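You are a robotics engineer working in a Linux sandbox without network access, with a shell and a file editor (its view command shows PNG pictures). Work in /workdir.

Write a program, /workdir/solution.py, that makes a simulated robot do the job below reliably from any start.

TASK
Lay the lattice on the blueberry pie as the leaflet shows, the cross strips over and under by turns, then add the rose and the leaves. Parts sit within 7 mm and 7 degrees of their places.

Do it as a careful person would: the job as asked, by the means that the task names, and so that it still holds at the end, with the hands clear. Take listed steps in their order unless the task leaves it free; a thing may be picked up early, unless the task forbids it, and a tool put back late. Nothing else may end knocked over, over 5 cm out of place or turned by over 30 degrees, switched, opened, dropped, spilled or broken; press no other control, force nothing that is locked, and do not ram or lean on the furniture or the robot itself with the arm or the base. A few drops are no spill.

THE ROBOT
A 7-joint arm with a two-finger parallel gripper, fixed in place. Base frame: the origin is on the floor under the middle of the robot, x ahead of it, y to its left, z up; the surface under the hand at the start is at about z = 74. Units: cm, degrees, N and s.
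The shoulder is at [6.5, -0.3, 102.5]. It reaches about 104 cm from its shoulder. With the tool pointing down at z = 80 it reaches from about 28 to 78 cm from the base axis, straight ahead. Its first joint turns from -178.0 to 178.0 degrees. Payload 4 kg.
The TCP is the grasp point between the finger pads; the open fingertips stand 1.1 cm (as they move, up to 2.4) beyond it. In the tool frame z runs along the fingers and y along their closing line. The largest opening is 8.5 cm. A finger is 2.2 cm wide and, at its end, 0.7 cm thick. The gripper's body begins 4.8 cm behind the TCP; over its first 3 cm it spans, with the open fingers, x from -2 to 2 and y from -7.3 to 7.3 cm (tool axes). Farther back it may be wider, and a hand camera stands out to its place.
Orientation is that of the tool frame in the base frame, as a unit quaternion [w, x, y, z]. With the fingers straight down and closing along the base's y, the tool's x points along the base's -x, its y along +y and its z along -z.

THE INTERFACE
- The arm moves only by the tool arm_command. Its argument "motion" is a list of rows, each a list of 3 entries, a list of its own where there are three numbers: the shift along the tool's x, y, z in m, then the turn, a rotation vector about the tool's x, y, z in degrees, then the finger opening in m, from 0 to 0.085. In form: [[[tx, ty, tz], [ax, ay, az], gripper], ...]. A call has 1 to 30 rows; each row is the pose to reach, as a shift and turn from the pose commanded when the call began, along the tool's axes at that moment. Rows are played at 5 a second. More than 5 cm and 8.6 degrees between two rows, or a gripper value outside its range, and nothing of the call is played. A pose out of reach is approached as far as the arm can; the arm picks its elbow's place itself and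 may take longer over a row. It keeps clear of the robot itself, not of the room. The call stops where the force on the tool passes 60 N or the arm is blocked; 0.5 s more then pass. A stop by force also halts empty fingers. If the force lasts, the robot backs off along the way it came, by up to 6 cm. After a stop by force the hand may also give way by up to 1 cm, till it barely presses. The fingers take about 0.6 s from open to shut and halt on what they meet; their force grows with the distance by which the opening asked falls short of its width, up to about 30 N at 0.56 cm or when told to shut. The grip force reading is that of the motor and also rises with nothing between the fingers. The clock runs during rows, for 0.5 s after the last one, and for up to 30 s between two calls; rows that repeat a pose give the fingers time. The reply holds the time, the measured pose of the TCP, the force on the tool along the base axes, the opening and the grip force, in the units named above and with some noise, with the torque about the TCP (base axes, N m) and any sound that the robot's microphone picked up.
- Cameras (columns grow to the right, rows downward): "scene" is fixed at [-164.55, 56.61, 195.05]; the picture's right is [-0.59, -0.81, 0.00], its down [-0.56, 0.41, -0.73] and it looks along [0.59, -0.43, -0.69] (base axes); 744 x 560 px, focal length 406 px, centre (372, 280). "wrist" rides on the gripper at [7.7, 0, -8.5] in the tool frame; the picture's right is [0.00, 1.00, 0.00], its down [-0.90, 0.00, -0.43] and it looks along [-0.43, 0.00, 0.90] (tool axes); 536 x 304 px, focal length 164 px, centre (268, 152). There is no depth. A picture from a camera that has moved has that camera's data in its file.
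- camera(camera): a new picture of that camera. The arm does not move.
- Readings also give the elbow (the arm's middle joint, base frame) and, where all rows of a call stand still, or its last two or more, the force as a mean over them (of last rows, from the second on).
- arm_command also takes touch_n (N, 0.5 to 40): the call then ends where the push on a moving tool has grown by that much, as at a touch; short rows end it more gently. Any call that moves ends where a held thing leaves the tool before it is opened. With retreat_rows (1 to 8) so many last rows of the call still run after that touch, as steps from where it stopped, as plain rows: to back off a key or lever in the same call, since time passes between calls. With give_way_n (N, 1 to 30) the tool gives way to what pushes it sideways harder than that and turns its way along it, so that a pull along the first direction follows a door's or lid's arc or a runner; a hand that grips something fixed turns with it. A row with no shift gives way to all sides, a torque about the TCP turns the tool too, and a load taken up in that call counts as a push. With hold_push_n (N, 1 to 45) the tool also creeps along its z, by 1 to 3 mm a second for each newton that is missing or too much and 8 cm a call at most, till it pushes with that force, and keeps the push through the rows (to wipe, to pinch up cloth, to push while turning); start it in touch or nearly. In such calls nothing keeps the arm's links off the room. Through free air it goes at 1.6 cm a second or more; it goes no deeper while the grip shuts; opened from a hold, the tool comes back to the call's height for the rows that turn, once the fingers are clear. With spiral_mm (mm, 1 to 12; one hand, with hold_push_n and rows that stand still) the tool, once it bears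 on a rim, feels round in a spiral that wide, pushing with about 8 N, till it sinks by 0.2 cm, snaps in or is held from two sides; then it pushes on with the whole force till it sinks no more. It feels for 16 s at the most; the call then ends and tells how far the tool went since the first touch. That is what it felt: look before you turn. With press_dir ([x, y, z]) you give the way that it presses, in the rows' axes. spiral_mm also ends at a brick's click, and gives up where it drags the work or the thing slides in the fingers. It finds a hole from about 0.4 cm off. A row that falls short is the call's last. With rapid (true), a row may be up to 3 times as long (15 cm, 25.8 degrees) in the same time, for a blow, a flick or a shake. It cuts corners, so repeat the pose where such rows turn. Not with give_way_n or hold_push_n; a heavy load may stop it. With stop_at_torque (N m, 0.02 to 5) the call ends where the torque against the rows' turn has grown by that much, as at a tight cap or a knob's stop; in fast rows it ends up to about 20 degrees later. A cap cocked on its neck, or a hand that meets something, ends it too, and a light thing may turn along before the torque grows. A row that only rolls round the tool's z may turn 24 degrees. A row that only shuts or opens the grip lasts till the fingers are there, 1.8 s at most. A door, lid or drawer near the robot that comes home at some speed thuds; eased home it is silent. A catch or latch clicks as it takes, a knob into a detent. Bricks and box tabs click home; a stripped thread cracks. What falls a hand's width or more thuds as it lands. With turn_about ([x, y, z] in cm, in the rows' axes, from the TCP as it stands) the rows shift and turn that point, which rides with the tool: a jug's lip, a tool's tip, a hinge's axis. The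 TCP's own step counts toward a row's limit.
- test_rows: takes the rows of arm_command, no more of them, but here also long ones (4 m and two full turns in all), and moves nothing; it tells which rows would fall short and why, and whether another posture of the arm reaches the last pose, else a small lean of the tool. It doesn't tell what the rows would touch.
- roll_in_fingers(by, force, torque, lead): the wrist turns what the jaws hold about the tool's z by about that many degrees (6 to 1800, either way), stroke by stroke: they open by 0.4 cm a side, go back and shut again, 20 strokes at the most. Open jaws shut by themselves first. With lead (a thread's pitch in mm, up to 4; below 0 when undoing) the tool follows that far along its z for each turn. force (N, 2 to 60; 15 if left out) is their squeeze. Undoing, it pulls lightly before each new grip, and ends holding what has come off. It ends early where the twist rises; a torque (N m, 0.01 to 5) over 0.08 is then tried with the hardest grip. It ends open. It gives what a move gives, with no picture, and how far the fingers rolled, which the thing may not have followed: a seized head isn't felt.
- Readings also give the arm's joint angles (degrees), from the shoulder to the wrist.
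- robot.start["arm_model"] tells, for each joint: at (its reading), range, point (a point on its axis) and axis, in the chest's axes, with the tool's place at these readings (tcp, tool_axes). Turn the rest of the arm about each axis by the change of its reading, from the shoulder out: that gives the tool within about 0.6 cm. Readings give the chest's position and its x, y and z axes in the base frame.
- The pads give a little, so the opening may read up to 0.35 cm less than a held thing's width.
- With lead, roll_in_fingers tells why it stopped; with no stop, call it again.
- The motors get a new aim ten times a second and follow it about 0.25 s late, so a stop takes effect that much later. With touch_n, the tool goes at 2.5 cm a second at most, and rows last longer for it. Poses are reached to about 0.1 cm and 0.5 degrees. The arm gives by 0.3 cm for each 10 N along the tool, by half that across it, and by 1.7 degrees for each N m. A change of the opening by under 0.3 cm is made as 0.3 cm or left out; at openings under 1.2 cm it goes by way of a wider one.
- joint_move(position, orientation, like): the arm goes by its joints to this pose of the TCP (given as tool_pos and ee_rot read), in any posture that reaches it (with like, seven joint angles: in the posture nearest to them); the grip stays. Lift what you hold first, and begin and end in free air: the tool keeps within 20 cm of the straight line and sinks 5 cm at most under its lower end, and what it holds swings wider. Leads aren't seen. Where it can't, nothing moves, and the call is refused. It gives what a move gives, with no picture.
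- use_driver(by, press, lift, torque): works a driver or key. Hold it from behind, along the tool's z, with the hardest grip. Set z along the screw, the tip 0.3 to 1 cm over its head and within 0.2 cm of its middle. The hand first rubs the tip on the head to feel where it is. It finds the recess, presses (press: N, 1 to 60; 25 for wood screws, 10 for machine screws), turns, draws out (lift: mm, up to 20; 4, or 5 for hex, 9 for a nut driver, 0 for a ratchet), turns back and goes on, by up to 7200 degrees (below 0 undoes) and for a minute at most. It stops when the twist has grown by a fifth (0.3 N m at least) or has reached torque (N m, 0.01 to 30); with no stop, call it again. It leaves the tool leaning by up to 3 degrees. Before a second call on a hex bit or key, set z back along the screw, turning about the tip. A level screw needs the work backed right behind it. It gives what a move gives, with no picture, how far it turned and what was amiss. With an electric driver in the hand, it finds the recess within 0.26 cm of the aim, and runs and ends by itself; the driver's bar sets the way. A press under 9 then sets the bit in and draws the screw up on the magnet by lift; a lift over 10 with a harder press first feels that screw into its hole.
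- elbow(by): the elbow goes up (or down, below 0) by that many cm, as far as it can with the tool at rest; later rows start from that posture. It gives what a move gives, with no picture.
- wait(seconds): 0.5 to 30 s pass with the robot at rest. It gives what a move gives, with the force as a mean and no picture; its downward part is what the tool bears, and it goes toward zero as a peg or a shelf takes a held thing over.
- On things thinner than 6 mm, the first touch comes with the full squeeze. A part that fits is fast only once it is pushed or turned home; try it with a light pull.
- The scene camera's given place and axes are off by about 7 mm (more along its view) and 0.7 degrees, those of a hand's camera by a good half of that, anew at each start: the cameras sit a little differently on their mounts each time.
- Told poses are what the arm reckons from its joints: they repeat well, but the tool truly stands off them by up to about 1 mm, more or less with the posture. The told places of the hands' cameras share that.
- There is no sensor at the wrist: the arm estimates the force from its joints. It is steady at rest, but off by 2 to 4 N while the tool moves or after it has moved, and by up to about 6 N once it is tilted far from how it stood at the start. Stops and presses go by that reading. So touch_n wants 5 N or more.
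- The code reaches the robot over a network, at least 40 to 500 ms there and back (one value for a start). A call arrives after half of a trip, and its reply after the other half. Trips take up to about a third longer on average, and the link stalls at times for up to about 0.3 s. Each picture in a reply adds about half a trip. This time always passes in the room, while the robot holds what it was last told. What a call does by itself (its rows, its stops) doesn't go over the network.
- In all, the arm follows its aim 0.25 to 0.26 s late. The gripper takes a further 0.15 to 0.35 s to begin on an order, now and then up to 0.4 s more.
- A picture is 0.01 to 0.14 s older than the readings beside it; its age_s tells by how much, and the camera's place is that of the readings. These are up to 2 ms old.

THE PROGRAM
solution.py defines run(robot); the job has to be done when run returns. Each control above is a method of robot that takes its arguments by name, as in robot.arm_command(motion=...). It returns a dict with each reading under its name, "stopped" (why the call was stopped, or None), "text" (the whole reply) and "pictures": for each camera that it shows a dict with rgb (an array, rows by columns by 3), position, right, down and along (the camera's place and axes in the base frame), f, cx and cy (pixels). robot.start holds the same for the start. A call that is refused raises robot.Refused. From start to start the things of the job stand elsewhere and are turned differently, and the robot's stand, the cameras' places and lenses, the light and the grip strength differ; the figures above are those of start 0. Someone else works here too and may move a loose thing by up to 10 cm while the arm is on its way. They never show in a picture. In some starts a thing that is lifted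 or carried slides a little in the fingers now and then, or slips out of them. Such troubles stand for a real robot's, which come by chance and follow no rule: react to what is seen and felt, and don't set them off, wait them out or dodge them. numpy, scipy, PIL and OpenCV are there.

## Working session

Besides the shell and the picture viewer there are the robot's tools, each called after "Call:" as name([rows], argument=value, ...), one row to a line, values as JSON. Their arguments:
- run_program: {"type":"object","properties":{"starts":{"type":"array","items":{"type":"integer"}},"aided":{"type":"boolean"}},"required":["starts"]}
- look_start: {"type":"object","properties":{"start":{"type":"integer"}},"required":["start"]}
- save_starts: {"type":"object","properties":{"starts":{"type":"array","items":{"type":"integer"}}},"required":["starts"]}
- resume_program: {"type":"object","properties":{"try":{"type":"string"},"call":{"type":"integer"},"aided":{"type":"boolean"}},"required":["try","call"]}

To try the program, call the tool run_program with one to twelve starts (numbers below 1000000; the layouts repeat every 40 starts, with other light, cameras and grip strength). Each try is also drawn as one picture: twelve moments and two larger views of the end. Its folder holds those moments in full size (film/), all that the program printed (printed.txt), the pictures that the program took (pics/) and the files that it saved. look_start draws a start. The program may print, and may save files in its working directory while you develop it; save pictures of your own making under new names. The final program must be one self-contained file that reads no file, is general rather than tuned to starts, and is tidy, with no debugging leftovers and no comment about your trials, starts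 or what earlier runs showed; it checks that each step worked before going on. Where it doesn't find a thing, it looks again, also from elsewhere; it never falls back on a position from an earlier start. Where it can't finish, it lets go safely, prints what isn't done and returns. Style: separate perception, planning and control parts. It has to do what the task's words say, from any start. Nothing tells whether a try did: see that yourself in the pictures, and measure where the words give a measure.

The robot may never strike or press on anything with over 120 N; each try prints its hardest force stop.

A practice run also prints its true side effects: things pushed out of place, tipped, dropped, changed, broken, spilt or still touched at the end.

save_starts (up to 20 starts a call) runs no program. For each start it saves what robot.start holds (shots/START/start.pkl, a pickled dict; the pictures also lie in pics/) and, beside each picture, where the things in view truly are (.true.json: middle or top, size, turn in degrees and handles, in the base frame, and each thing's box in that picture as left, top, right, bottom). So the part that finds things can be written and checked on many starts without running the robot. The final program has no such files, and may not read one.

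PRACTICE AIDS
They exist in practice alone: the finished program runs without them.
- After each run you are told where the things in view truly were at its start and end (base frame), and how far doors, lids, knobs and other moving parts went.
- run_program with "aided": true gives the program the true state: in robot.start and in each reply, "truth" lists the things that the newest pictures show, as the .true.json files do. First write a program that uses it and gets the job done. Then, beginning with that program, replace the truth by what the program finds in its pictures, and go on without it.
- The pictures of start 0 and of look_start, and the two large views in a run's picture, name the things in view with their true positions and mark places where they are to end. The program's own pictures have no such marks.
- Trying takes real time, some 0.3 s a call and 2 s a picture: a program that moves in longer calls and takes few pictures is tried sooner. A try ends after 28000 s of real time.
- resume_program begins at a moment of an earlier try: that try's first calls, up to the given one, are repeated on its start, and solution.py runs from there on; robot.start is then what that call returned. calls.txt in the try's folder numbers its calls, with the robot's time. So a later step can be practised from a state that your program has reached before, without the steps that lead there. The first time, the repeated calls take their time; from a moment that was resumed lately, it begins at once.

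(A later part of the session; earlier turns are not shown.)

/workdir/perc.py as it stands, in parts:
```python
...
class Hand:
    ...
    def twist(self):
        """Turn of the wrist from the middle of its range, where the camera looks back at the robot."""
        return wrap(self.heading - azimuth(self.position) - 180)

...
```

Call:
run_program(starts=[0,3,7,9,18,19,6,16], aided=true)

```text
start 0: the program ran to its end; ended at 498 s after 374 calls; force stops 0; side effects: none; picture: runs/018_start0/film.png
truly, at the start (base frame, cm): short frozen strip middle [58.1, 16.9, 75.2], turned 41.0 degrees; long frozen strip middle [51.6, 24.4, 75.2], turned 41.0 degrees; short frozen strip middle [54.9, 20.7, 75.2], turned 41.0 degrees; short frozen strip middle [-0.9, 71.9, 75.2], turned 45.0 degrees; long frozen strip middle [48.3, 28.2, 75.2], turned 41.0 degrees; long frozen strip middle [45.0, 31.9, 75.2], turned 41.0 degrees; long frozen strip middle [6.2, 64.8, 75.2], turned 45.0 degrees; short frozen strip middle [2.6, 68.4, 75.2], turned 45.0 degrees; long frozen strip middle [9.7, 61.3, 75.2], turned 45.0 degrees; long frozen strip middle [13.3, 57.8, 75.2], turned 45.0 degrees; pastry leaf middle [12.7, 82.0, 75.2], turned -45.0 degrees; pastry leaf middle [18.0, 76.8, 75.2], turned -45.0 degrees; pastry leaf middle [23.3, 71.6, 75.2], turned -45.0 degrees; pastry leaf middle [59.3, 41.1, 75.2], turned -49.0 degrees; pastry leaf middle [64.2, 35.5, 75.2], turned -49.0 degrees; pastry leaf middle [69.1, 29.9, 75.2], turned -49.0 degrees
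truly, at the end (base frame, cm): short frozen strip middle [38.0, 54.4, 79.5], turned 135.0 degrees; long frozen strip middle [35.0, 44.9, 80.0], turned 45.0 degrees; short frozen strip middle [38.2, 41.9, 79.0], turned 44.0 degrees; short frozen strip middle [25.5, 41.8, 79.5], turned 135.0 degrees; long frozen strip middle [35.0, 51.2, 79.5], turned 135.0 degrees; long frozen strip middle [31.8, 48.0, 79.5], turned 135.0 degrees; long frozen strip middle [28.7, 51.2, 80.0], turned 45.0 degrees; short frozen strip middle [25.7, 54.4, 79.0], turned 45.0 degrees; long frozen strip middle [28.7, 44.9, 79.5], turned 135.0 degrees; long frozen strip middle [31.8, 48.1, 79.0], turned 45.0 degrees; pastry leaf middle [34.9, 45.0, 80.5], turned -45.0 degrees; pastry leaf middle [28.7, 51.2, 80.5], turned -45.0 degrees; pastry leaf middle [21.5, 69.4, 75.5], turned -50.0 degrees; pastry leaf middle [24.1, 46.5, 80.5], turned 11.0 degrees; pastry leaf middle [30.3, 40.2, 80.5], turned 80.0 degrees; pastry leaf middle [33.4, 55.7, 80.5], turned 80.0 degrees
Not done: leaf at (-4.4, -6.6)
lost@23 search@25 exam@26 shove exam@30 lost@32 exam@34 lost@69 search@71 exam@72 slid@75 lost@78 exam@80 lost@82 exam@84 lost@86 search@88 exam@89 exam@95 exam@97 exam@100 exam@102 | cpu 28 pics 119

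start 3: the program ran to its end; ended at 620 s after 372 calls; force stops 0; side effects: none; picture: runs/018_start3/film.png
truly, at the start (base frame, cm): short frozen strip middle [41.2, -30.6, 75.2], turned -1.0 degrees; long frozen strip middle [41.4, -20.6, 75.2], turned -1.0 degrees; short frozen strip middle [41.3, -25.6, 75.2], turned -1.0 degrees; short frozen strip middle [40.0, 52.8, 75.2], turned 1.0 degrees; long frozen strip middle [41.4, -15.6, 75.2], turned -1.0 degrees; long frozen strip middle [41.5, -10.6, 75.2], turned -1.0 degrees; long frozen strip middle [40.2, 42.8, 75.2], turned 1.0 degrees; short frozen strip middle [40.1, 47.8, 75.2], turned 1.0 degrees; long frozen strip middle [40.4, 37.8, 75.2], turned 1.0 degrees; long frozen strip middle [40.5, 32.8, 75.2], turned 1.0 degrees; pastry leaf middle [56.8, 50.7, 75.2], turned -89.0 degrees; pastry leaf middle [57.0, 43.3, 75.2], turned -89.0 degrees; pastry leaf middle [57.2, 35.9, 75.2], turned -89.0 degrees; pastry leaf middle [58.3, -13.4, 75.2], turned -91.0 degrees; pastry leaf middle [58.2, -20.8, 75.2], turned -91.0 degrees; pastry leaf middle [58.0, -28.2, 75.2], turned -91.0 degrees
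truly, at the end (base frame, cm): short frozen strip middle [37.8, 11.4, 79.5], turned 90.0 degrees; long frozen strip middle [46.5, 7.2, 80.0], turned 0.0 degrees; short frozen strip middle [46.5, 2.7, 79.0], turned 0.0 degrees; short frozen strip middle [55.4, 11.5, 79.5], turned 90.0 degrees; long frozen strip middle [42.2, 11.5, 79.5], turned 90.0 degrees; long frozen strip middle [46.5, 11.5, 79.5], turned 90.0 degrees; long frozen strip middle [46.5, 15.8, 80.0], turned 0.0 degrees; short frozen strip middle [46.5, 20.3, 79.0], turned 0.0 degrees; long frozen strip middle [50.9, 11.5, 79.5], turned 90.0 degrees; long frozen strip middle [46.5, 11.6, 79.0], turned 0.0 degrees; pastry leaf middle [46.6, 7.1, 80.5], turned -89.0 degrees; pastry leaf middle [46.5, 16.0, 80.5], turned -90.0 degrees; pastry leaf middle [53.1, 7.1, 80.5], turned 145.0 degrees; pastry leaf middle [40.1, 15.9, 80.5], turned -32.0 degrees; pastry leaf middle [39.9, 7.2, 80.5], turned 33.0 degrees; pastry leaf middle [53.3, 15.9, 80.5], turned 34.0 degrees
The lattice, the rose and the leaves are in place.
lost@7 search@9 exam@10 exam@13 lost@44 exam@46 lost@60 search@62 exam@71 lost@84 search@86 exam@87 lost@98 search@100 exam@101 | cpu 35 pics 117

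start 7: the program ran to its end; ended at 507 s after 294 calls; force stops 0; side effects: none; picture: runs/018_start7/film.png
truly, at the start (base frame, cm): short frozen strip middle [58.2, 8.8, 75.2], turned 45.0 degrees; long frozen strip middle [51.1, 15.8, 75.2], turned 45.0 degrees; short frozen strip middle [54.6, 12.3, 75.2], turned 45.0 degrees; short frozen strip middle [1.4, 67.7, 75.2], turned 43.0 degrees; long frozen strip middle [47.5, 19.4, 75.2], turned 45.0 degrees; long frozen strip middle [44.0, 22.9, 75.2], turned 45.0 degrees; long frozen strip middle [8.3, 60.4, 75.2], turned 43.0 degrees; short frozen strip middle [4.9, 64.0, 75.2], turned 43.0 degrees; long frozen strip middle [11.8, 56.8, 75.2], turned 43.0 degrees; long frozen strip middle [15.2, 53.2, 75.2], turned 43.0 degrees; pastry leaf middle [15.4, 77.3, 75.2], turned -47.0 degrees; pastry leaf middle [20.5, 72.0, 75.2], turned -47.0 degrees; pastry leaf middle [25.6, 66.6, 75.2], turned -47.0 degrees; pastry leaf middle [57.6, 33.0, 75.2], turned -45.0 degrees; pastry leaf middle [62.9, 27.8, 75.2], turned -45.0 degrees; pastry leaf middle [68.1, 22.6, 75.2], turned -45.0 degrees
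truly, at the end (base frame, cm): short frozen strip middle [58.2, 8.8, 75.2], turned 45.0 degrees; long frozen strip middle [51.1, 15.8, 75.2], turned 45.0 degrees; short frozen strip middle [38.1, 34.8, 79.0], turned 45.0 degrees; short frozen strip middle [0.7, 70.1, 75.2], turned 41.0 degrees; long frozen strip middle [48.3, 18.6, 75.2], turned 47.0 degrees; long frozen strip middle [43.5, 23.4, 75.2], turned 41.0 degrees; long frozen strip middle [7.2, 62.5, 75.2], turned 41.0 degrees; short frozen strip middle [3.9, 66.3, 75.2], turned 41.0 degrees; long frozen strip middle [10.5, 58.8, 75.2], turned 41.0 degrees; long frozen strip middle [31.6, 41.2, 79.0], turned 44.0 degrees; pastry leaf middle [15.1, 79.1, 75.2], turned -49.0 degrees; pastry leaf middle [19.9, 73.5, 75.2], turned -49.0 degrees; pastry leaf middle [24.7, 67.9, 75.2], turned -49.0 degrees; pastry rose middle [26.5, 20.1, 74.7], turned -118.0 degrees; freezer rack middle [10.0, 65.2, 74.5], turned -49.0 degrees; white bearing block middle [-10.1, 64.5, 75.2], turned -43.0 degrees
Not done: bottom strip at (8.8, 0.0), cross strip at (0.0, 0.0), cross strip at (0.0, -4.4), cross strip at (0.0, 4.4), cross strip at (0.0, -8.8), cross strip at (0.0, 8.8), top strip at (-4.4, 0.0),
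lost@7 search@9 exam@10 exam@13 exam@19 exam@22 exam@25 exam@28 exam@30 exam@33 exam@35 exam@37 exam@41 shove exam@47 shove stop exam@51 shove exam@55 shove exam@59 lost@61 exam@63 stop exam@66 lost@68 exam@70 lost@77 search@79 exam@80 shove stop exam@84 shove exam@88 shove stop exam@92 shove exam@9 | cpu 103 pics 110

start 9: the program ran to its end; ended at 880 s after 537 calls; force stops 0; side effects: none; picture: runs/018_start9/film.png
truly, at the start (base frame, cm): short frozen strip middle [44.1, -24.8, 75.2], turned 2.0 degrees; long frozen strip middle [43.8, -14.8, 75.2], turned 2.0 degrees; short frozen strip middle [43.9, -19.8, 75.2], turned 2.0 degrees; short frozen strip middle [45.1, 57.6, 75.2], turned 2.0 degrees; long frozen strip middle [43.6, -9.8, 75.2], turned 2.0 degrees; long frozen strip middle [43.5, -4.8, 75.2], turned 2.0 degrees; long frozen strip middle [45.4, 47.6, 75.2], turned 2.0 degrees; short frozen strip middle [45.3, 52.6, 75.2], turned 2.0 degrees; long frozen strip middle [45.5, 42.6, 75.2], turned 2.0 degrees; long frozen strip middle [45.7, 37.6, 75.2], turned 2.0 degrees; pastry leaf middle [62.0, 55.5, 75.2], turned -88.0 degrees; pastry leaf middle [62.2, 48.1, 75.2], turned -88.0 degrees; pastry leaf middle [62.4, 40.7, 75.2], turned -88.0 degrees; pastry leaf middle [60.3, -6.9, 75.2], turned -88.0 degrees; pastry leaf middle [60.6, -14.3, 75.2], turned -88.0 degrees; pastry leaf middle [60.8, -21.7, 75.2], turned -88.0 degrees
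truly, at the end (base frame, cm): short frozen strip middle [42.8, 16.5, 79.5], turned 90.0 degrees; long frozen strip middle [51.5, 12.1, 80.0], turned 0.0 degrees; short frozen strip middle [51.6, 7.7, 79.0], turned 0.0 degrees; short frozen strip middle [60.3, 16.6, 79.5], turned 90.0 degrees; long frozen strip middle [47.1, 16.4, 79.5], turned 90.0 degrees; long frozen strip middle [51.5, 16.4, 79.5], turned 90.0 degrees; long frozen strip middle [51.6, 20.9, 80.0], turned 0.0 degrees; short frozen strip middle [51.5, 25.2, 79.0], turned 0.0 degrees; long frozen strip middle [56.0, 16.5, 79.5], turned 90.0 degrees; long frozen strip middle [51.5, 16.4, 79.0], turned 0.0 degrees; pastry leaf middle [51.6, 12.1, 80.5], turned -90.0 degrees; pastry leaf middle [51.5, 21.0, 80.5], turned -90.0 degrees; pastry leaf middle [58.5, 13.9, 80.3], turned 154.0 degrees; pastry leaf middle [44.9, 20.9, 80.5], turned -33.0 degrees; pastry leaf middle [45.0, 11.9, 80.5], turned 34.0 degrees; pastry rose middle [51.7, 16.5, 80.5], turned -171.0 degrees
Not done: leaf at (-4.4, -6.6), leaf at (4.4, -6.6)
lost@43 search@45 exam@46 lost@53 search@55 exam@63 exam@65 exam@68 exam@73 exam@81 lost@96 search@98 exam@99 lost@104 search@106 exam@114 exam@116 lost@122 exam@124 search@126 exam@128 exam@132 exam@138 exam@143 exam@149 exam@156 exam@164 exam@169 exam@171 exam@178 exam@180 exam@184 lost@189 search | cpu 44 pics 204

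start 18: the program ran to its end; ended at 538 s after 324 calls; force stops 0; side effects: none; picture: runs/018_start18/film.png
truly, at the start (base frame, cm): short frozen strip middle [58.9, 5.2, 75.2], turned 46.0 degrees; long frozen strip middle [51.7, 12.1, 75.2], turned 46.0 degrees; short frozen strip middle [55.3, 8.6, 75.2], turned 46.0 degrees; short frozen strip middle [4.8, 63.1, 75.2], turned 47.0 degrees; long frozen strip middle [48.1, 15.6, 75.2], turned 46.0 degrees; long frozen strip middle [44.5, 19.0, 75.2], turned 46.0 degrees; long frozen strip middle [12.1, 56.2, 75.2], turned 47.0 degrees; short frozen strip middle [8.4, 59.6, 75.2], turned 47.0 degrees; long frozen strip middle [15.7, 52.8, 75.2], turned 47.0 degrees; long frozen strip middle [19.4, 49.4, 75.2], turned 47.0 degrees; pastry leaf middle [18.1, 73.6, 75.2], turned -43.0 degrees; pastry leaf middle [23.5, 68.5, 75.2], turned -43.0 degrees; pastry leaf middle [29.0, 63.5, 75.2], turned -43.0 degrees; pastry leaf middle [58.0, 29.3, 75.2], turned -44.0 degrees; pastry leaf middle [63.4, 24.2, 75.2], turned -44.0 degrees; pastry leaf middle [68.7, 19.1, 75.2], turned -44.0 degrees
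truly, at the end (base frame, cm): short frozen strip middle [29.1, 31.3, 79.5], turned 135.0 degrees; long frozen strip middle [38.5, 34.4, 80.0], turned 45.0 degrees; short frozen strip middle [41.6, 31.3, 79.0], turned 45.0 degrees; short frozen strip middle [41.6, 43.8, 79.5], turned 135.0 degrees; long frozen strip middle [32.2, 34.4, 79.5], turned 135.0 degrees; long frozen strip middle [35.3, 37.6, 79.5], turned 135.0 degrees; long frozen strip middle [32.4, 40.7, 80.0], turned 45.0 degrees; short frozen strip middle [29.1, 43.7, 79.0], turned 45.0 degrees; long frozen strip middle [38.3, 40.6, 79.5], turned 135.0 degrees; long frozen strip middle [35.4, 37.5, 79.0], turned 45.0 degrees; pastry leaf middle [38.3, 34.4, 80.5], turned -47.0 degrees; pastry leaf middle [32.2, 40.6, 80.5], turned -48.0 degrees; pastry leaf middle [40.3, 43.9, 80.0], turned -141.0 degrees; pastry leaf middle [27.6, 35.9, 80.5], turned 13.0 degrees; pastry leaf middle [33.8, 29.7, 80.5], turned 80.0 degrees; pastry leaf middle [37.0, 45.3, 80.5], turned 81.0 degrees
Not done: leaf at (-4.4, -6.6)
lost@15 search@17 exam@18 lost@29 search@31 exam@32 lost@61 search@63 exam@64 lost@79 search@81 exam@82 | cpu 31 pics 100

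start 19: the program ran to its end; ended at 294 s after 202 calls; force stops 0; side effects: none; picture: runs/018_start19/film.png
truly, at the start (base frame, cm): short frozen strip middle [37.2, -35.5, 75.2], turned 5.0 degrees; long frozen strip middle [36.4, -25.5, 75.2], turned 5.0 degrees; short frozen strip middle [36.8, -30.5, 75.2], turned 5.0 degrees; short frozen strip middle [34.1, 46.3, 75.2], turned -1.0 degrees; long frozen strip middle [36.0, -20.6, 75.2], turned 5.0 degrees; long frozen strip middle [35.6, -15.6, 75.2], turned 5.0 degrees; long frozen strip middle [33.9, 36.3, 75.2], turned -1.0 degrees; short frozen strip middle [34.0, 41.3, 75.2], turned -1.0 degrees; long frozen strip middle [33.8, 31.3, 75.2], turned -1.0 degrees; long frozen strip middle [33.7, 26.3, 75.2], turned -1.0 degrees; pastry leaf middle [50.8, 43.3, 75.2], turned -91.0 degrees; pastry leaf middle [50.7, 35.9, 75.2], turned -91.0 degrees; pastry leaf middle [50.5, 28.5, 75.2], turned -91.0 degrees; pastry leaf middle [52.5, -16.8, 75.2], turned -85.0 degrees; pastry leaf middle [53.1, -24.2, 75.2], turned -85.0 degrees; pastry leaf middle [53.7, -31.6, 75.2], turned -85.0 degrees
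truly, at the end (base frame, cm): short frozen strip middle [37.2, -35.5, 75.2], turned 5.0 degrees; long frozen strip middle [36.4, -25.5, 75.2], turned 5.0 degrees; short frozen strip middle [41.6, -2.3, 79.0], turned 1.0 degrees; short frozen strip middle [34.1, 46.3, 75.2], turned -1.0 degrees; long frozen strip middle [36.0, -20.6, 75.2], turned 5.0 degrees; long frozen strip middle [37.9, -7.3, 78.6], turned 28.0 degrees; long frozen strip middle [33.9, 36.3, 75.2], turned -1.0 degrees; short frozen strip middle [41.5, 15.2, 79.0], turned 1.0 degrees; long frozen strip middle [33.8, 31.3, 75.2], turned -1.0 degrees; long frozen strip middle [41.5, 6.5, 79.0], turned 1.0 degrees; pastry leaf middle [50.7, 35.9, 75.2], turned -91.0 degrees; pastry leaf middle [50.5, 28.5, 75.2], turned -91.0 degrees; pastry leaf middle [52.5, -16.8, 75.2], turned -85.0 degrees; pastry leaf middle [53.1, -24.2, 75.2], turned -85.0 degrees; pastry leaf middle [53.7, -31.6, 75.2], turned -85.0 degrees; pastry rose middle [23.4, -7.7, 74.7], turned -93.0 degrees
Not done: cross strip at (0.0, 0.0), cross strip at (0.0, -4.4), cross strip at (0.0, 4.4), cross strip at (0.0, -8.8), cross strip at (0.0, 8.8), top strip at (-4.4, 0.0), top strip at (4.4, 0.0), ro
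lost@7 search@9 exam@10 lost@21 search@23 exam@24 lost@30 search@32 exam@33 lost@37 exam@39 lost@41 exam@43 stop exam@46 stop exam@49 lost@51 exam@53 lost@55 exam@57 lost@59 exam@61 stop exam@64 | cpu 37 pics 66

start 6: the program ran to its end; ended at 384 s after 294 calls; force stops 0; side effects: none; picture: runs/018_start6/film.png
truly, at the start (base frame, cm): short frozen strip middle [39.8, -39.6, 75.2], turned -1.0 degrees; long frozen strip middle [40.0, -29.6, 75.2], turned -1.0 degrees; short frozen strip middle [39.9, -34.6, 75.2], turned -1.0 degrees; short frozen strip middle [44.2, 42.0, 75.2], turned 1.0 degrees; long frozen strip middle [40.1, -24.6, 75.2], turned -1.0 degrees; long frozen strip middle [40.2, -19.6, 75.2], turned -1.0 degrees; long frozen strip middle [44.4, 32.0, 75.2], turned 1.0 degrees; short frozen strip middle [44.3, 37.0, 75.2], turned 1.0 degrees; long frozen strip middle [44.4, 27.0, 75.2], turned 1.0 degrees; long frozen strip middle [44.5, 22.0, 75.2], turned 1.0 degrees; pastry leaf middle [61.0, 39.6, 75.2], turned -89.0 degrees; pastry leaf middle [61.1, 32.2, 75.2], turned -89.0 degrees; pastry leaf middle [61.3, 24.8, 75.2], turned -89.0 degrees; pastry leaf middle [57.0, -22.5, 75.2], turned -91.0 degrees; pastry leaf middle [56.8, -29.9, 75.2], turned -91.0 degrees; pastry leaf middle [56.7, -37.3, 75.2], turned -91.0 degrees
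truly, at the end (base frame, cm): short frozen strip middle [37.7, 1.6, 79.5], turned 90.0 degrees; long frozen strip middle [46.6, -2.9, 80.0], turned 0.0 degrees; short frozen strip middle [46.5, -7.4, 79.0], turned 0.0 degrees; short frozen strip middle [55.3, 1.5, 79.5], turned 90.0 degrees; long frozen strip middle [42.1, 1.5, 79.5], turned 90.0 degrees; long frozen strip middle [46.6, 1.5, 79.5], turned 90.0 degrees; long frozen strip middle [46.5, 5.9, 80.0], turned 0.0 degrees; short frozen strip middle [46.6, 10.4, 79.0], turned 0.0 degrees; long frozen strip middle [50.9, 1.6, 79.5], turned 90.0 degrees; long frozen strip middle [46.5, 1.4, 79.0], turned 0.0 degrees; pastry leaf middle [46.4, -2.9, 80.5], turned 91.0 degrees; pastry leaf middle [46.5, 5.9, 80.5], turned -90.0 degrees; pastry leaf middle [53.2, 5.9, 80.5], turned -146.0 degrees; pastry leaf middle [39.9, 5.9, 80.5], turned -34.0 degrees; pastry leaf middle [39.9, -2.9, 80.5], turned 32.0 degrees; pastry leaf middle [53.1, -2.9, 80.5], turned -35.0 degrees
The lattice, the rose and the leaves are in place.
lost@55 search@57 exam@58 lost@69 search@71 exam@72 | cpu 19 pics 88

start 16: the program ran to its end; ended at 320 s after 244 calls; force stops 0; side effects: none; picture: runs/018_start16/film.png
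truly, at the start (base frame, cm): short frozen strip middle [60.8, 4.1, 75.2], turned 50.0 degrees; long frozen strip middle [53.2, 10.6, 75.2], turned 50.0 degrees; short frozen strip middle [57.0, 7.3, 75.2], turned 50.0 degrees; short frozen strip middle [2.1, 62.6, 75.2], turned 44.0 degrees; long frozen strip middle [49.4, 13.8, 75.2], turned 50.0 degrees; long frozen strip middle [45.6, 17.1, 75.2], turned 50.0 degrees; long frozen strip middle [9.0, 55.4, 75.2], turned 44.0 degrees; short frozen strip middle [5.6, 59.0, 75.2], turned 44.0 degrees; long frozen strip middle [12.5, 51.8, 75.2], turned 44.0 degrees; long frozen strip middle [16.0, 48.2, 75.2], turned 44.0 degrees; pastry leaf middle [21.1, 67.1, 75.2], turned -46.0 degrees; pastry leaf middle [26.3, 61.8, 75.2], turned -46.0 degrees; pastry leaf middle [58.5, 28.2, 75.2], turned -40.0 degrees; pastry leaf middle [64.1, 23.4, 75.2], turned -40.0 degrees; pastry leaf middle [69.7, 18.6, 75.2], turned -40.0 degrees; pastry rose middle [24.6, 23.8, 74.7], turned 68.0 degrees
truly, at the end (base frame, cm): short frozen strip middle [60.8, 4.1, 75.2], turned 50.0 degrees; long frozen strip middle [52.6, 11.1, 75.2], turned 47.0 degrees; short frozen strip middle [41.5, 31.4, 79.0], turned 45.0 degrees; short frozen strip middle [1.9, 62.7, 75.2], turned 44.0 degrees; long frozen strip middle [49.4, 13.9, 75.2], turned 48.0 degrees; long frozen strip middle [35.4, 37.5, 79.5], turned 135.0 degrees; long frozen strip middle [8.8, 55.5, 75.2], turned 44.0 degrees; short frozen strip middle [29.2, 43.7, 79.0], turned 45.0 degrees; long frozen strip middle [21.7, 48.4, 74.5], turned 82.0 degrees; long frozen strip middle [35.4, 37.5, 79.0], turned 45.0 degrees; pastry leaf middle [15.8, 72.5, 75.2], turned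 -46.0 degrees; pastry leaf middle [20.9, 67.1, 75.2], turned -46.0 degrees; pastry leaf middle [26.0, 61.8, 75.2], turned -46.0 degrees; pastry leaf middle [58.5, 28.2, 75.2], turned -40.0 degrees; pastry leaf middle [64.1, 23.4, 75.2], turned -40.0 degrees; pastry leaf middle [69.7, 18.6, 75.2], turned -40.0 degrees
Not done: cross strip at (0.0, -4.4), cross strip at (0.0, 4.4), cross strip at (0.0, -8.8), cross strip at (0.0, 8.8), top strip at (-4.4, 0.0), top strip at (4.4, 0.0), rose at (0.0, 0.0), leaf at (
lost@11 search@13 exam@14 shove exam@18 lost@29 exam@31 lost@40 search@42 exam@43 lost@47 exam@49 lost@51 exam@53 lost@55 exam@57 lost@59 exam@61 lost@63 exam@65 lost@67 exam@69 shove exam@73 shove stop exam@77 | cpu 32 pics 79
```

```bash
cd /workdir && show(){ awk '/^==/{if(b~/FAULT/)printf "%s",b; b=""} {b=b $0 "\n"} END{printf "%s",b}' runs/$1/log.txt | grep -v 'spot #' | grep -v '^   EXAMINE' | sed -E 's/ 0\.00\]/]/; s/^   //' | cut -c1-135; }; echo '#### 7'; show 018_start7 | head -90
```

```text
#### 7
== bottom strip long strip 0.0 0 call 8 t 21.2
locate #5 [15.18 53.19 75.50 43.00 0.00] sup 1.00/190 true 0.02 -0.01 0.00 0.0 t0
grasp tilt 0 twist -37 stretch 54.3 depth 0.80 open 3.8 pinch 2.11
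hand #6 same | exp true -0.03 -0.02 0.02 -0.1 t0 f0.1
FAULT drop 0.22 at [15.93 2.01 5.01]
hand #7 LOST | exp true 4.22 -17.43 -6.79 1.7 t90 f0.1
locate #8 [32.04 40.89 79.30 225.55 0.00] sup 0.00/150 true 1.40 -17.73 -3.95 0.4 t90
SEARCH [31.87 41.05 79.30 224.57 0.00]
examine #10,11 [59.60 -6.18 77.65 134.41 1.77] sup 0.00/236 true 21.70 -9.31 -1.49 -89.4 t0
examine #13,14 [12.76 47.51 76.00 46.23 -1.35] sup 0.44/232 true 7.34 -0.76 -0.82 -0.2 t90
examine #15,16 [13.09 47.78 73.71 45.21 11.41] sup 0.40/322 true 6.49 -0.59 2.99 0.8 t90
examine #19,20 [8.07 42.62 75.86 46.28 -1.53] sup 0.27/261 true 14.12 -0.77 -0.89 -0.3 t90
examine #22,23 [8.68 41.18 71.79 45.91 -0.16] sup 0.23/313 true 14.76 0.75 3.52 0.1 t90
examine #25,26 [42.22 38.32 80.81 49.46 1.30] sup 0.04/170 true -10.44 -11.37 -5.55 -4.5 t0
examine #28,29 [18.75 53.64 71.95 45.98 0.28] sup 0.56/323 true -1.22 -0.68 3.40 0.0 t90
examine #30,31 [8.05 40.50 71.65 45.93 -0.41] sup 0.21/301 true 15.70 0.78 3.59 0.1 t90
examine #33,34 [15.90 47.85 76.95 48.07 3.73] sup 0.30/245 true 5.07 1.12 -1.27 -2.1 t90
examine #35,36 [18.99 52.91 74.16 44.37 15.05] sup 0.22/259 true -1.13 -0.03 0.92 1.6 t90
examine #37,38 [17.29 41.45 79.53 78.17 -7.68] sup 0.11/217 true 10.19 1.14 -5.59 -32.2 t90
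examine #41,42 [19.00 51.88 76.12 46.00 -0.01] sup 0.88/169 true -0.12 0.72 -0.77 -0.0 t90
examine #43,44 [18.97 51.83 76.22 46.01 0.12] sup 0.66/258 true -0.05 0.74 -0.87 -0.0 t90
make_room #45 [11.89 56.98 75.50 43.10 0.00] sup 1.00/85 true -0.19 -0.07 0.00 -0.1 t0
SHOVE [-1.58 1.53] at [-4.58 -0.00 1.59] open 3.80 depth 0.80 from [16.74 1.63 -2.58]
locate #46 [18.02 52.20 76.27 43.04 0.12] sup 0.91/190 true 0.35 -0.18 -1.77 1.0 t180
examine #47,48 [18.46 52.39 74.53 43.17 0.16] sup 0.95/293 true -0.11 -0.02 -0.03 0.8 t180
make_room #49 [11.88 56.96 75.50 43.07 0.00] sup 1.00/85 true -0.17 -0.06 0.00 -0.1 t0
SHOVE [-1.37 1.46] at [-4.58 0.00 1.92] open 3.00 depth 0.47 from [17.49 1.59 -4.27]
STOP call 113 stopped in row 7: the force on the tool changed by as much as was asked; the commanded pos [14.1, 50.41, 76.83]
locate #50 [17.53 53.45 74.54 41.30 0.16] sup 1.00/190 true ?
examine #51,52 [17.54 53.47 74.53 41.38 0.49] sup 1.00/273 true ?
make_room #53 [7.85 61.87 75.50 41.36 0.00] sup 1.00/90 true ?
make_room #53 [8.28 55.57 75.50 40.80 0.00] sup 0.32/69 true ?
SHOVE [-0.40 0.45] at [-4.58 -0.00 1.90] open 3.80 depth 0.49 from [18.90 1.49 -4.27]
locate #54 [17.29 53.77 74.45 40.72 0.49] sup 1.00/190 true ?
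examine #55,56 [17.32 53.78 74.55 40.75 0.26] sup 1.00/277 true ?
make_room #57 [8.95 54.21 75.50 43.07 0.00] sup 0.00/60 true ?
SHOVE [-0.39 0.45] at [-4.58 0.00 1.89] open 3.80 depth 0.50 from [19.28 1.43 -4.25]
locate #58 [16.98 54.13 74.45 40.22 0.26] sup 1.00/190 true -0.08 0.03 0.05 0.8 t180
examine #59,60 [16.99 54.14 74.58 40.21 -0.00] sup 1.00/278 true -0.09 0.03 -0.08 0.8 t180
grasp tilt -0 twist -38 stretch 55.5 depth 0.46 open 2.7 pinch 2.11
hand #61 LOST | exp true 0.12 -0.10 -7.28 0.9 t180 f0.0
locate #62 [16.94 54.14 74.58 40.14 -0.00] sup 1.00/190 true -0.06 -0.00 -0.08 0.9 t180
examine #63,64 [16.98 54.15 74.54 40.14 0.13] sup 1.00/277 true -0.09 0.01 -0.04 0.9 t180
grasp tilt 0 twist -38 stretch 55.5 depth 0.43 open 2.7 pinch 2.11
STOP call 160 stopped in row 4: the force on the tool changed by as much as was asked; the commanded pos [16.97, 54.17, 76.84]
locate #65 [16.99 54.16 74.54 40.10 0.13] sup 1.00/190 true -0.11 0.01 -0.04 0.9 t180
examine #66,67 [16.96 54.14 74.53 40.13 0.16] sup 1.00/277 true -0.07 0.00 -0.03 0.9 t180
grasp tilt 0 twist -38 stretch 55.5 depth 0.34 open 3.8 pinch 2.11
hand #68 LOST | exp true 0.03 0.01 -7.39 -0.1 t180 f0.1
locate #69 [16.92 54.15 74.53 39.91 0.16] sup 1.00/190 true -0.05 -0.03 -0.03 0.1 t180
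examine #70,71 [16.91 54.13 74.55 39.94 0.12] sup 1.00/273 true -0.03 -0.02 -0.05 0.1 t180
grasp tilt 0 twist -39 stretch 55.5 depth 0.36 open 3.8 pinch 2.11
hand #72 same | exp true 0.07 -0.14 -0.02 0.1 t179 f0.2
hand #73 same | exp true 0.04 -0.23 -0.07 0.4 t180 f0.8
locate #74 [31.71 41.22 79.30 224.02 0.00] sup 1.00/150 true 0.09 -0.06 0.00 -0.0 t180
DONE true 0.09 -0.30 0.00 -0.6 t180
== bottom strip short strip -8.8 0 call 191 t 355.4
locate #75 [54.66 12.28 75.50 44.79 0.00] sup 1.00/146 true -0.03 0.06 0.00 0.2 t0
grasp tilt 0 twist 31 stretch 50.5 depth 0.80 open 3.8 pinch 2.11
hand #76 same | exp true 0.02 -0.01 -0.03 0.2 t0 f0.9
FAULT drop 0.43 at [-24.50 1.16 5.01]
hand #77 LOST | exp true 3.71 15.53 -6.31 0.6 t14 f0.1
locate #78 [39.07 33.94 79.30 212.74 0.00] sup 0.00/75 true -1.62 14.17 -3.55 12.3 t14
SEARCH [38.05 34.78 79.30 224.57 0.00]
examine #80,81 [48.36 23.19 74.99 45.09 8.52] sup 0.95/102 true -0.49 -0.02 0.70 -0.1 t14
make_room #82 [43.99 22.93 75.50 44.74 0.00] sup 0.95/139 true -0.02 -0.03 0.00 0.3 t0
make_room #82 [47.56 19.33 75.50 44.84 0.00] sup 1.00/66 true 0.01 0.09 0.00 0.2 t0
make_room #82 [51.06 15.79 75.50 44.78 0.00] sup 0.99/76 true 0.03 -0.02 0.00 0.2 t0
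SHOVE [-0.42 0.43] at [6.87 0.00 1.59] open 3.80 depth 0.80 from [-21.41 4.08 -3.30]
STOP call 215 stopped in row 4: the force on the tool changed by as much as was asked; the commanded pos [48.97, 27.88, 77.91]
locate #83 [48.36 23.26 74.99 44.92 8.52] sup 1.00/83 true -0.48 0.00 0.70 0.1 t14
examine #84,85 [48.24 23.09 75.42 44.56 2.87] sup 1.00/93 true -0.18 0.03 0.32 0.4 t14
make_room #86 [43.99 22.92 75.50 44.64 0.00] sup 0.99/157 true -0.01 -0.02 0.00 0.4 t0
make_room #86 [47.57 19.34 75.50 44.44 0.00] sup 1.00/65 true -0.01 0.09 0.00 0.6 t0
make_room #86 [51.05 15.78 75.50 44.75 0.00] sup 1.00/75 true 0.05 -0.02 0.00 0.2 t0
SHOVE [-0.42 0.43] at [-8.01 0.00 1.59] open 3.80 depth 0.80 from [-21.42 4.09 -3.30]
locate #87 [48.19 23.10 75.42 44.57 2.87] sup 1.00/83 true -0.15 -0.01 0.32 0.4 t14
examine #88,89 [48.34 23.29 74.82 44.94 9.49] sup 1.00/96 true -0.52 -0.04 0.86 0.1 t14
make_room #90 [43.77 23.18 75.49 42.53 0.00] sup 1.00/145 true -0.03 0.06 0.01 0.5 t0
make_room #90 [47.58 19.33 75.50 44.48 0.00] sup 1.00/67 true -0.01 0.10 0.00 0.5 t0
make_room #90 [51.09 15.81 75.50 44.74 0.00] sup 0.97/77 true 0.00 -0.01 0.00 0.3 t0
SHOVE [-0.41 0.44] at [5.73 -0.00 1.59] open 3.80 depth 0.80 from [-21.08 4.07 -3.31]
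STOP call 237 stopped in row 4: the force on the tool changed by as much as was asked; the commanded pos [47.93, 27.1, 77.79]
locate #91 [48.43 23.29 74.81 44.69 9.49] sup 1.00/82 true -0.55 0.02 0.60 0.3 t1
examine #92,93 [48.21 23.06 75.19 44.36 3.10] sup 1.00/97 true -0.14 0.04 0.30 0.6 t1
make_room #94 [43.79 23.18 75.49 42.43 0.00] sup 0.95/169 true -0.05 0.07 0.01 0.6 t0
make_room #94 [47.67 19.26 75.50 44.60 0.00] sup 1.00/66 true -0.02 0.08 0.00 0.4 t0
make_room #94 [51.06 15.77 75.50 44.71 0.00] sup 1.00/75 true 0.05 -0.01 0.00 0.3 t0
SHOVE [-0.40 0.44] at [-8.01 -0.00 1.59] open 3.80 depth 0.80 from [-21.09 4.05 -3.31]
locate #95 [48.20 23.08 75.19 44.39 3.10] sup 1.00/83 true -0.14 0.01 0.30 0.6 t1
```

```bash
cd /workdir && cat > show.sh <<'E'
awk '/^==/{if(b~/FAULT|LOST|SLID|STOP/)printf "%s",b; b=""} {b=b $0 "\n"} END{printf "%s",b}' runs/$1/log.txt | grep -v 'spot #' | grep -v '^   EXAMINE' | grep -v '^   make_room' | grep -v 'same |' | grep -v '^   locate' | sed -E 's/ 0\.00\]/]/; s/^   //; s/stopped in row.*commanded pos//; s/twist.*stretch [0-9.]+ //' | cut -c1-125
E
for s in 16 19 6; do echo "#### $s"; sh show.sh 018_start$s; done
```

```text
#### 16
== bottom strip short strip -8.8 0 call 22 t 50.0
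grasp tilt 0 depth 0.80 open 3.8 pinch 2.11
FAULT drop 0.11 at [-33.60 5.32 5.04]
hand #11 LOST | exp true 7.93 24.76 -6.39 3.4 t14 f0.1
SEARCH [41.63 31.38 79.30 225.18 0.00]
examine #14,15 [55.57 10.12 75.63 49.25 1.37] sup 1.00/138 true -0.06 0.04 0.12 -0.3 t14
SHOVE [-1.07 0.91] at [-9.16 -0.00 1.59] open 2.65 depth 0.80 from [-31.63 6.46 -3.30]
examine #18,19 [55.81 9.84 75.57 47.16 0.11] sup 1.00/212 true -0.04 -0.02 -0.07 -0.2 t0
grasp tilt 0 depth 0.80 open 3.0 pinch 2.11
DONE true 0.07 -0.11 0.00 -0.2 t0
== cross strip long strip 0 0.0 call 83 t 133.8
grasp tilt 0 depth 0.80 open 3.8 pinch 2.11
FAULT drop 0.62 at [-6.68 2.79 5.38]
hand #29 LOST | exp true 2.61 -0.02 -3.34 89.7 t0 f0.0
examine #31,32 [38.10 31.08 80.06 102.99 0.09] sup 0.87/171 true -0.17 0.04 -0.26 0.0 t0
examine #33,34 [38.14 30.94 79.87 102.96 -0.22] sup 1.00/178 true -0.03 0.05 -0.07 0.0 t0
grasp tilt -0 depth 0.50 open 3.8 pinch 2.11
DONE true -0.07 0.04 0.00 -0.2 t0
== cross strip long strip 0 -4.4 call 118 t 173.8
grasp tilt 0 depth 0.80 open 3.8 pinch 2.11
FAULT drop 0.49 at [14.69 0.92 5.51]
hand #40 LOST | exp true 2.56 -4.49 -2.90 -0.3 t0 f0.0
SEARCH [38.48 40.70 79.80 135.18 0.00]
examine #43,44 [23.50 47.82 78.68 83.41 8.18] sup 1.00/283 true -0.12 -0.01 -0.04 -0.4 t13
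examine #45,46 [23.52 47.81 78.70 83.41 7.55] sup 1.00/228 true -0.10 0.01 -0.06 -0.4 t13
grasp tilt 8 depth 0.45 open 2.7 pinch 2.11
hand #47 LOST | exp true -0.70 -0.19 -5.28 0.7 t13 f0.1
examine #49,50 [23.42 47.84 78.67 83.84 7.56] sup 1.00/231 true -0.03 0.01 -0.08 0.2 t13
grasp tilt 8 depth 0.42 open 3.0 pinch 2.11
hand #51 LOST | exp true -0.61 -0.10 -5.31 0.2 t12 f0.1
examine #53,54 [23.32 47.91 78.64 84.18 7.46] sup 1.00/233 true -0.10 0.01 -0.05 -0.2 t12
grasp tilt 7 depth 0.39 open 3.0 pinch 2.11
hand #55 LOST | exp true -0.64 -0.08 -5.31 -2.2 t27 f0.0
examine #57,58 [23.20 48.09 78.41 82.21 16.41] sup 0.98/249 true -0.22 -0.02 0.08 -0.2 t27
grasp tilt 16 depth 0.31 open 3.0 pinch 2.11
hand #59 LOST | exp true -1.87 -0.08 -6.64 0.8 t26 f0.0
examine #61,62 [23.10 48.11 78.48 82.80 16.10] sup 0.98/251 true -0.11 -0.02 -0.02 0.2 t26
grasp tilt 16 depth 0.27 open 3.8 pinch 2.11
hand #63 LOST | exp true -1.82 -0.12 -6.80 -1.0 t26 f0.0
examine #65,66 [23.03 48.16 78.43 82.68 16.10] sup 0.99/257 true -0.16 0.01 -0.02 -0.7 t26
grasp tilt 16 depth 0.31 open 3.0 pinch 2.11
hand #67 LOST | exp true -2.90 -0.93 -10.26 -9.7 t2 f0.0
examine #69,70 [22.09 48.46 74.68 73.06 -0.60] sup 1.00/331 true -0.15 -0.06 0.02 -0.1 t2
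SHOVE [-1.53 0.47] at [6.87 0.00 1.72] open 3.80 depth 0.67 from [17.10 1.65 -4.12]
examine #73,74 [21.71 48.51 74.70 81.97 -0.97] sup 1.00/286 true -0.11 -0.00 0.05 0.0 t2
SHOVE [-1.19 0.17] at [3.44 -0.00 2.02] open 3.00 depth 0.37 from [17.40 1.88 -4.10]
STOP call 236  [22.22, 51.85, 77.42]
examine #77,78 [21.71 48.51 74.70 81.93 -0.94] sup 1.00/286 true -0.11 -0.00 0.05 0.1 t2
Stopped: the cross strip will not stay on its place.
Not done: cross strip at (0.0, -4.4), cross strip at (0.0, 4.4), cross strip at (0.0, -8.8), cross strip at (0.0, 8.8), top s
#### 19
== bottom strip long strip 0.0 0 call 8 t 19.8
grasp tilt 0 depth 0.80 open 3.8 pinch 2.11
FAULT drop 0.46 at [10.69 3.06 4.94]
hand #7 LOST | exp true 5.49 -10.72 -2.89 -0.3 t0 f0.2
SEARCH [41.53 6.46 79.30 180.30 0.00]
examine #10,11 [38.45 17.06 79.32 -0.26 -0.03] sup 1.00/161 true -0.05 0.04 -0.02 0.3 t0
grasp tilt -0 depth 0.45 open 3.8 pinch 2.11
DONE true 0.03 -0.04 0.00 0.7 t0
== bottom strip short strip 8.8 0 call 55 t 99.6
grasp tilt 0 depth 0.80 open 3.8 pinch 2.11
FAULT drop 0.85 at [12.62 -1.04 4.95]
hand #21 LOST | exp true 1.45 -3.83 -2.89 -0.4 t0 f0.1
SEARCH [41.48 15.26 79.30 180.30 0.00]
examine #24,25 [42.53 19.07 79.33 0.39 0.03] sup 1.00/122 true -0.03 0.03 -0.03 -0.4 t0
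grasp tilt 0 depth 0.45 open 3.8 pinch 2.11
DONE true -0.02 0.06 0.00 0.7 t0
== cross strip long strip 0 0.0 call 86 t 145.4
grasp tilt 0 depth 0.80 open 3.8 pinch 2.11
FAULT drop 0.38 at [-12.68 3.79 5.43]
hand #30 LOST | exp true 2.47 -0.05 -3.28 -89.4 t0 f0.1
SEARCH [41.53 6.46 79.80 90.30 0.00]
examine #33,34 [37.97 -6.66 79.37 35.17 -21.89] sup 0.99/135 true -0.22 0.15 -0.26 -0.2 t26
examine #35,36 [37.81 -6.63 79.17 35.24 -21.43] sup 0.99/153 true -0.04 0.03 -0.11 -0.2 t26
grasp tilt -21 depth 0.43 open 3.8 pinch 2.11
hand #37 LOST | exp true 2.62 0.04 -6.73 -1.2 t25 f0.0
examine #39,40 [37.80 -6.75 79.12 34.11 -20.28] sup 0.99/173 true -0.00 0.04 -0.08 -0.1 t25
grasp tilt -20 depth 0.37 open 3.8 pinch 2.11
hand #41 LOST | exp true 2.50 0.11 -6.58 -1.1 t24 f0.1
examine #43,44 [37.81 -6.88 79.14 33.15 -19.30] sup 0.99/172 true -0.02 0.07 -0.15 -0.1 t24
grasp tilt -19 depth 0.32 open 3.0 pinch 2.11
STOP call 138  [37.4, -7.24, 81.26]
examine #46,47 [37.80 -6.87 79.16 33.16 -19.08] sup 0.99/170 true -0.02 0.06 -0.16 -0.2 t24
grasp tilt -19 depth 0.33 open 3.0 pinch 2.11
STOP call 148  [37.36, -7.2, 81.26]
examine #49,50 [37.81 -6.87 79.07 33.20 -18.87] sup 0.99/171 true 0.01 0.06 -0.07 -0.2 t24
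grasp tilt -19 depth 0.28 open 3.8 pinch 2.11
hand #51 LOST | exp true 2.27 0.27 -6.53 -2.2 t22 f0.1
examine #53,54 [37.86 -7.15 79.06 31.20 -16.68] sup 0.99/165 true 0.03 0.02 -0.12 -0.2 t22
grasp tilt -17 depth 0.28 open 3.8 pinch 2.11
hand #55 LOST | exp true 1.88 0.05 -6.23 -2.2 t24 f0.0
examine #57,58 [37.81 -7.34 79.05 28.90 -21.51] sup 0.99/163 true 0.08 0.08 -0.19 0.1 t24
grasp tilt -22 depth 0.30 open 3.8 pinch 2.11
hand #59 LOST | exp true 2.56 0.03 -6.97 -0.9 t23 f0.1
examine #61,62 [37.85 -7.41 78.98 28.45 -21.33] sup 0.99/165 true 0.04 0.07 -0.16 -0.4 t23
grasp tilt -21 depth 0.31 open 2.7 pinch 2.11
STOP call 194  [36.76, -8.01, 80.81]
examine #64,65 [37.85 -7.41 78.95 28.50 -21.18] sup 1.00/153 true 0.05 0.07 -0.12 -0.5 t23
Stopped: the cross strip will not stay on its place.
Not done: cross strip at (0.0, 0.0), cross strip at (0.0, -4.4), cross strip at (0.0, 4.4), cross strip at (0.0, -8.8), cross
#### 6
== leaf leaf 4.4 0.0 call 177 t 235.8
grasp tilt 0 depth 0.80 open 4.0 pinch 2.31
SOUND ['thud']
FAULT drop 0.42 at [19.62 -8.41 6.44]
hand #55 LOST | exp true 8.80 -0.12 -2.83 0.8 t0 f0.1
SEARCH [46.52 5.90 80.80 90.05 0.00]
examine #58,59 [54.91 21.12 74.79 88.06 0.00] sup 1.00/112 true -0.02 0.01 0.01 0.9 t0
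grasp tilt 0 depth 0.42 open 4.0 pinch 2.31
DONE true 0.00 0.02 0.00 -0.0 t0
== leaf leaf 4.4 -6.6 call 226 t 297.7
grasp tilt 0 depth 0.80 open 4.0 pinch 2.31
FAULT drop 0.41 at [15.54 -11.48 6.50]
hand #69 LOST | exp true 5.51 -3.62 -2.75 56.5 t0 f0.1
SEARCH [53.12 5.90 80.80 33.74 0.00]
examine #72,73 [57.90 17.04 74.46 66.70 0.00] sup 1.00/112 true 0.05 0.02 0.04 0.3 t0
grasp tilt 0 depth 0.38 open 4.0 pinch 2.31
DONE true 0.07 -0.05 0.00 0.3 t0
== leaf leaf 4.4 6.6 call 273 t 354.8
grasp tilt 0 depth 0.80 open 4.0 pinch 2.31
DONE true 0.02 0.00 0.00 -0.4 t0
review []
The lattice, the rose and the leaves are in place.
```

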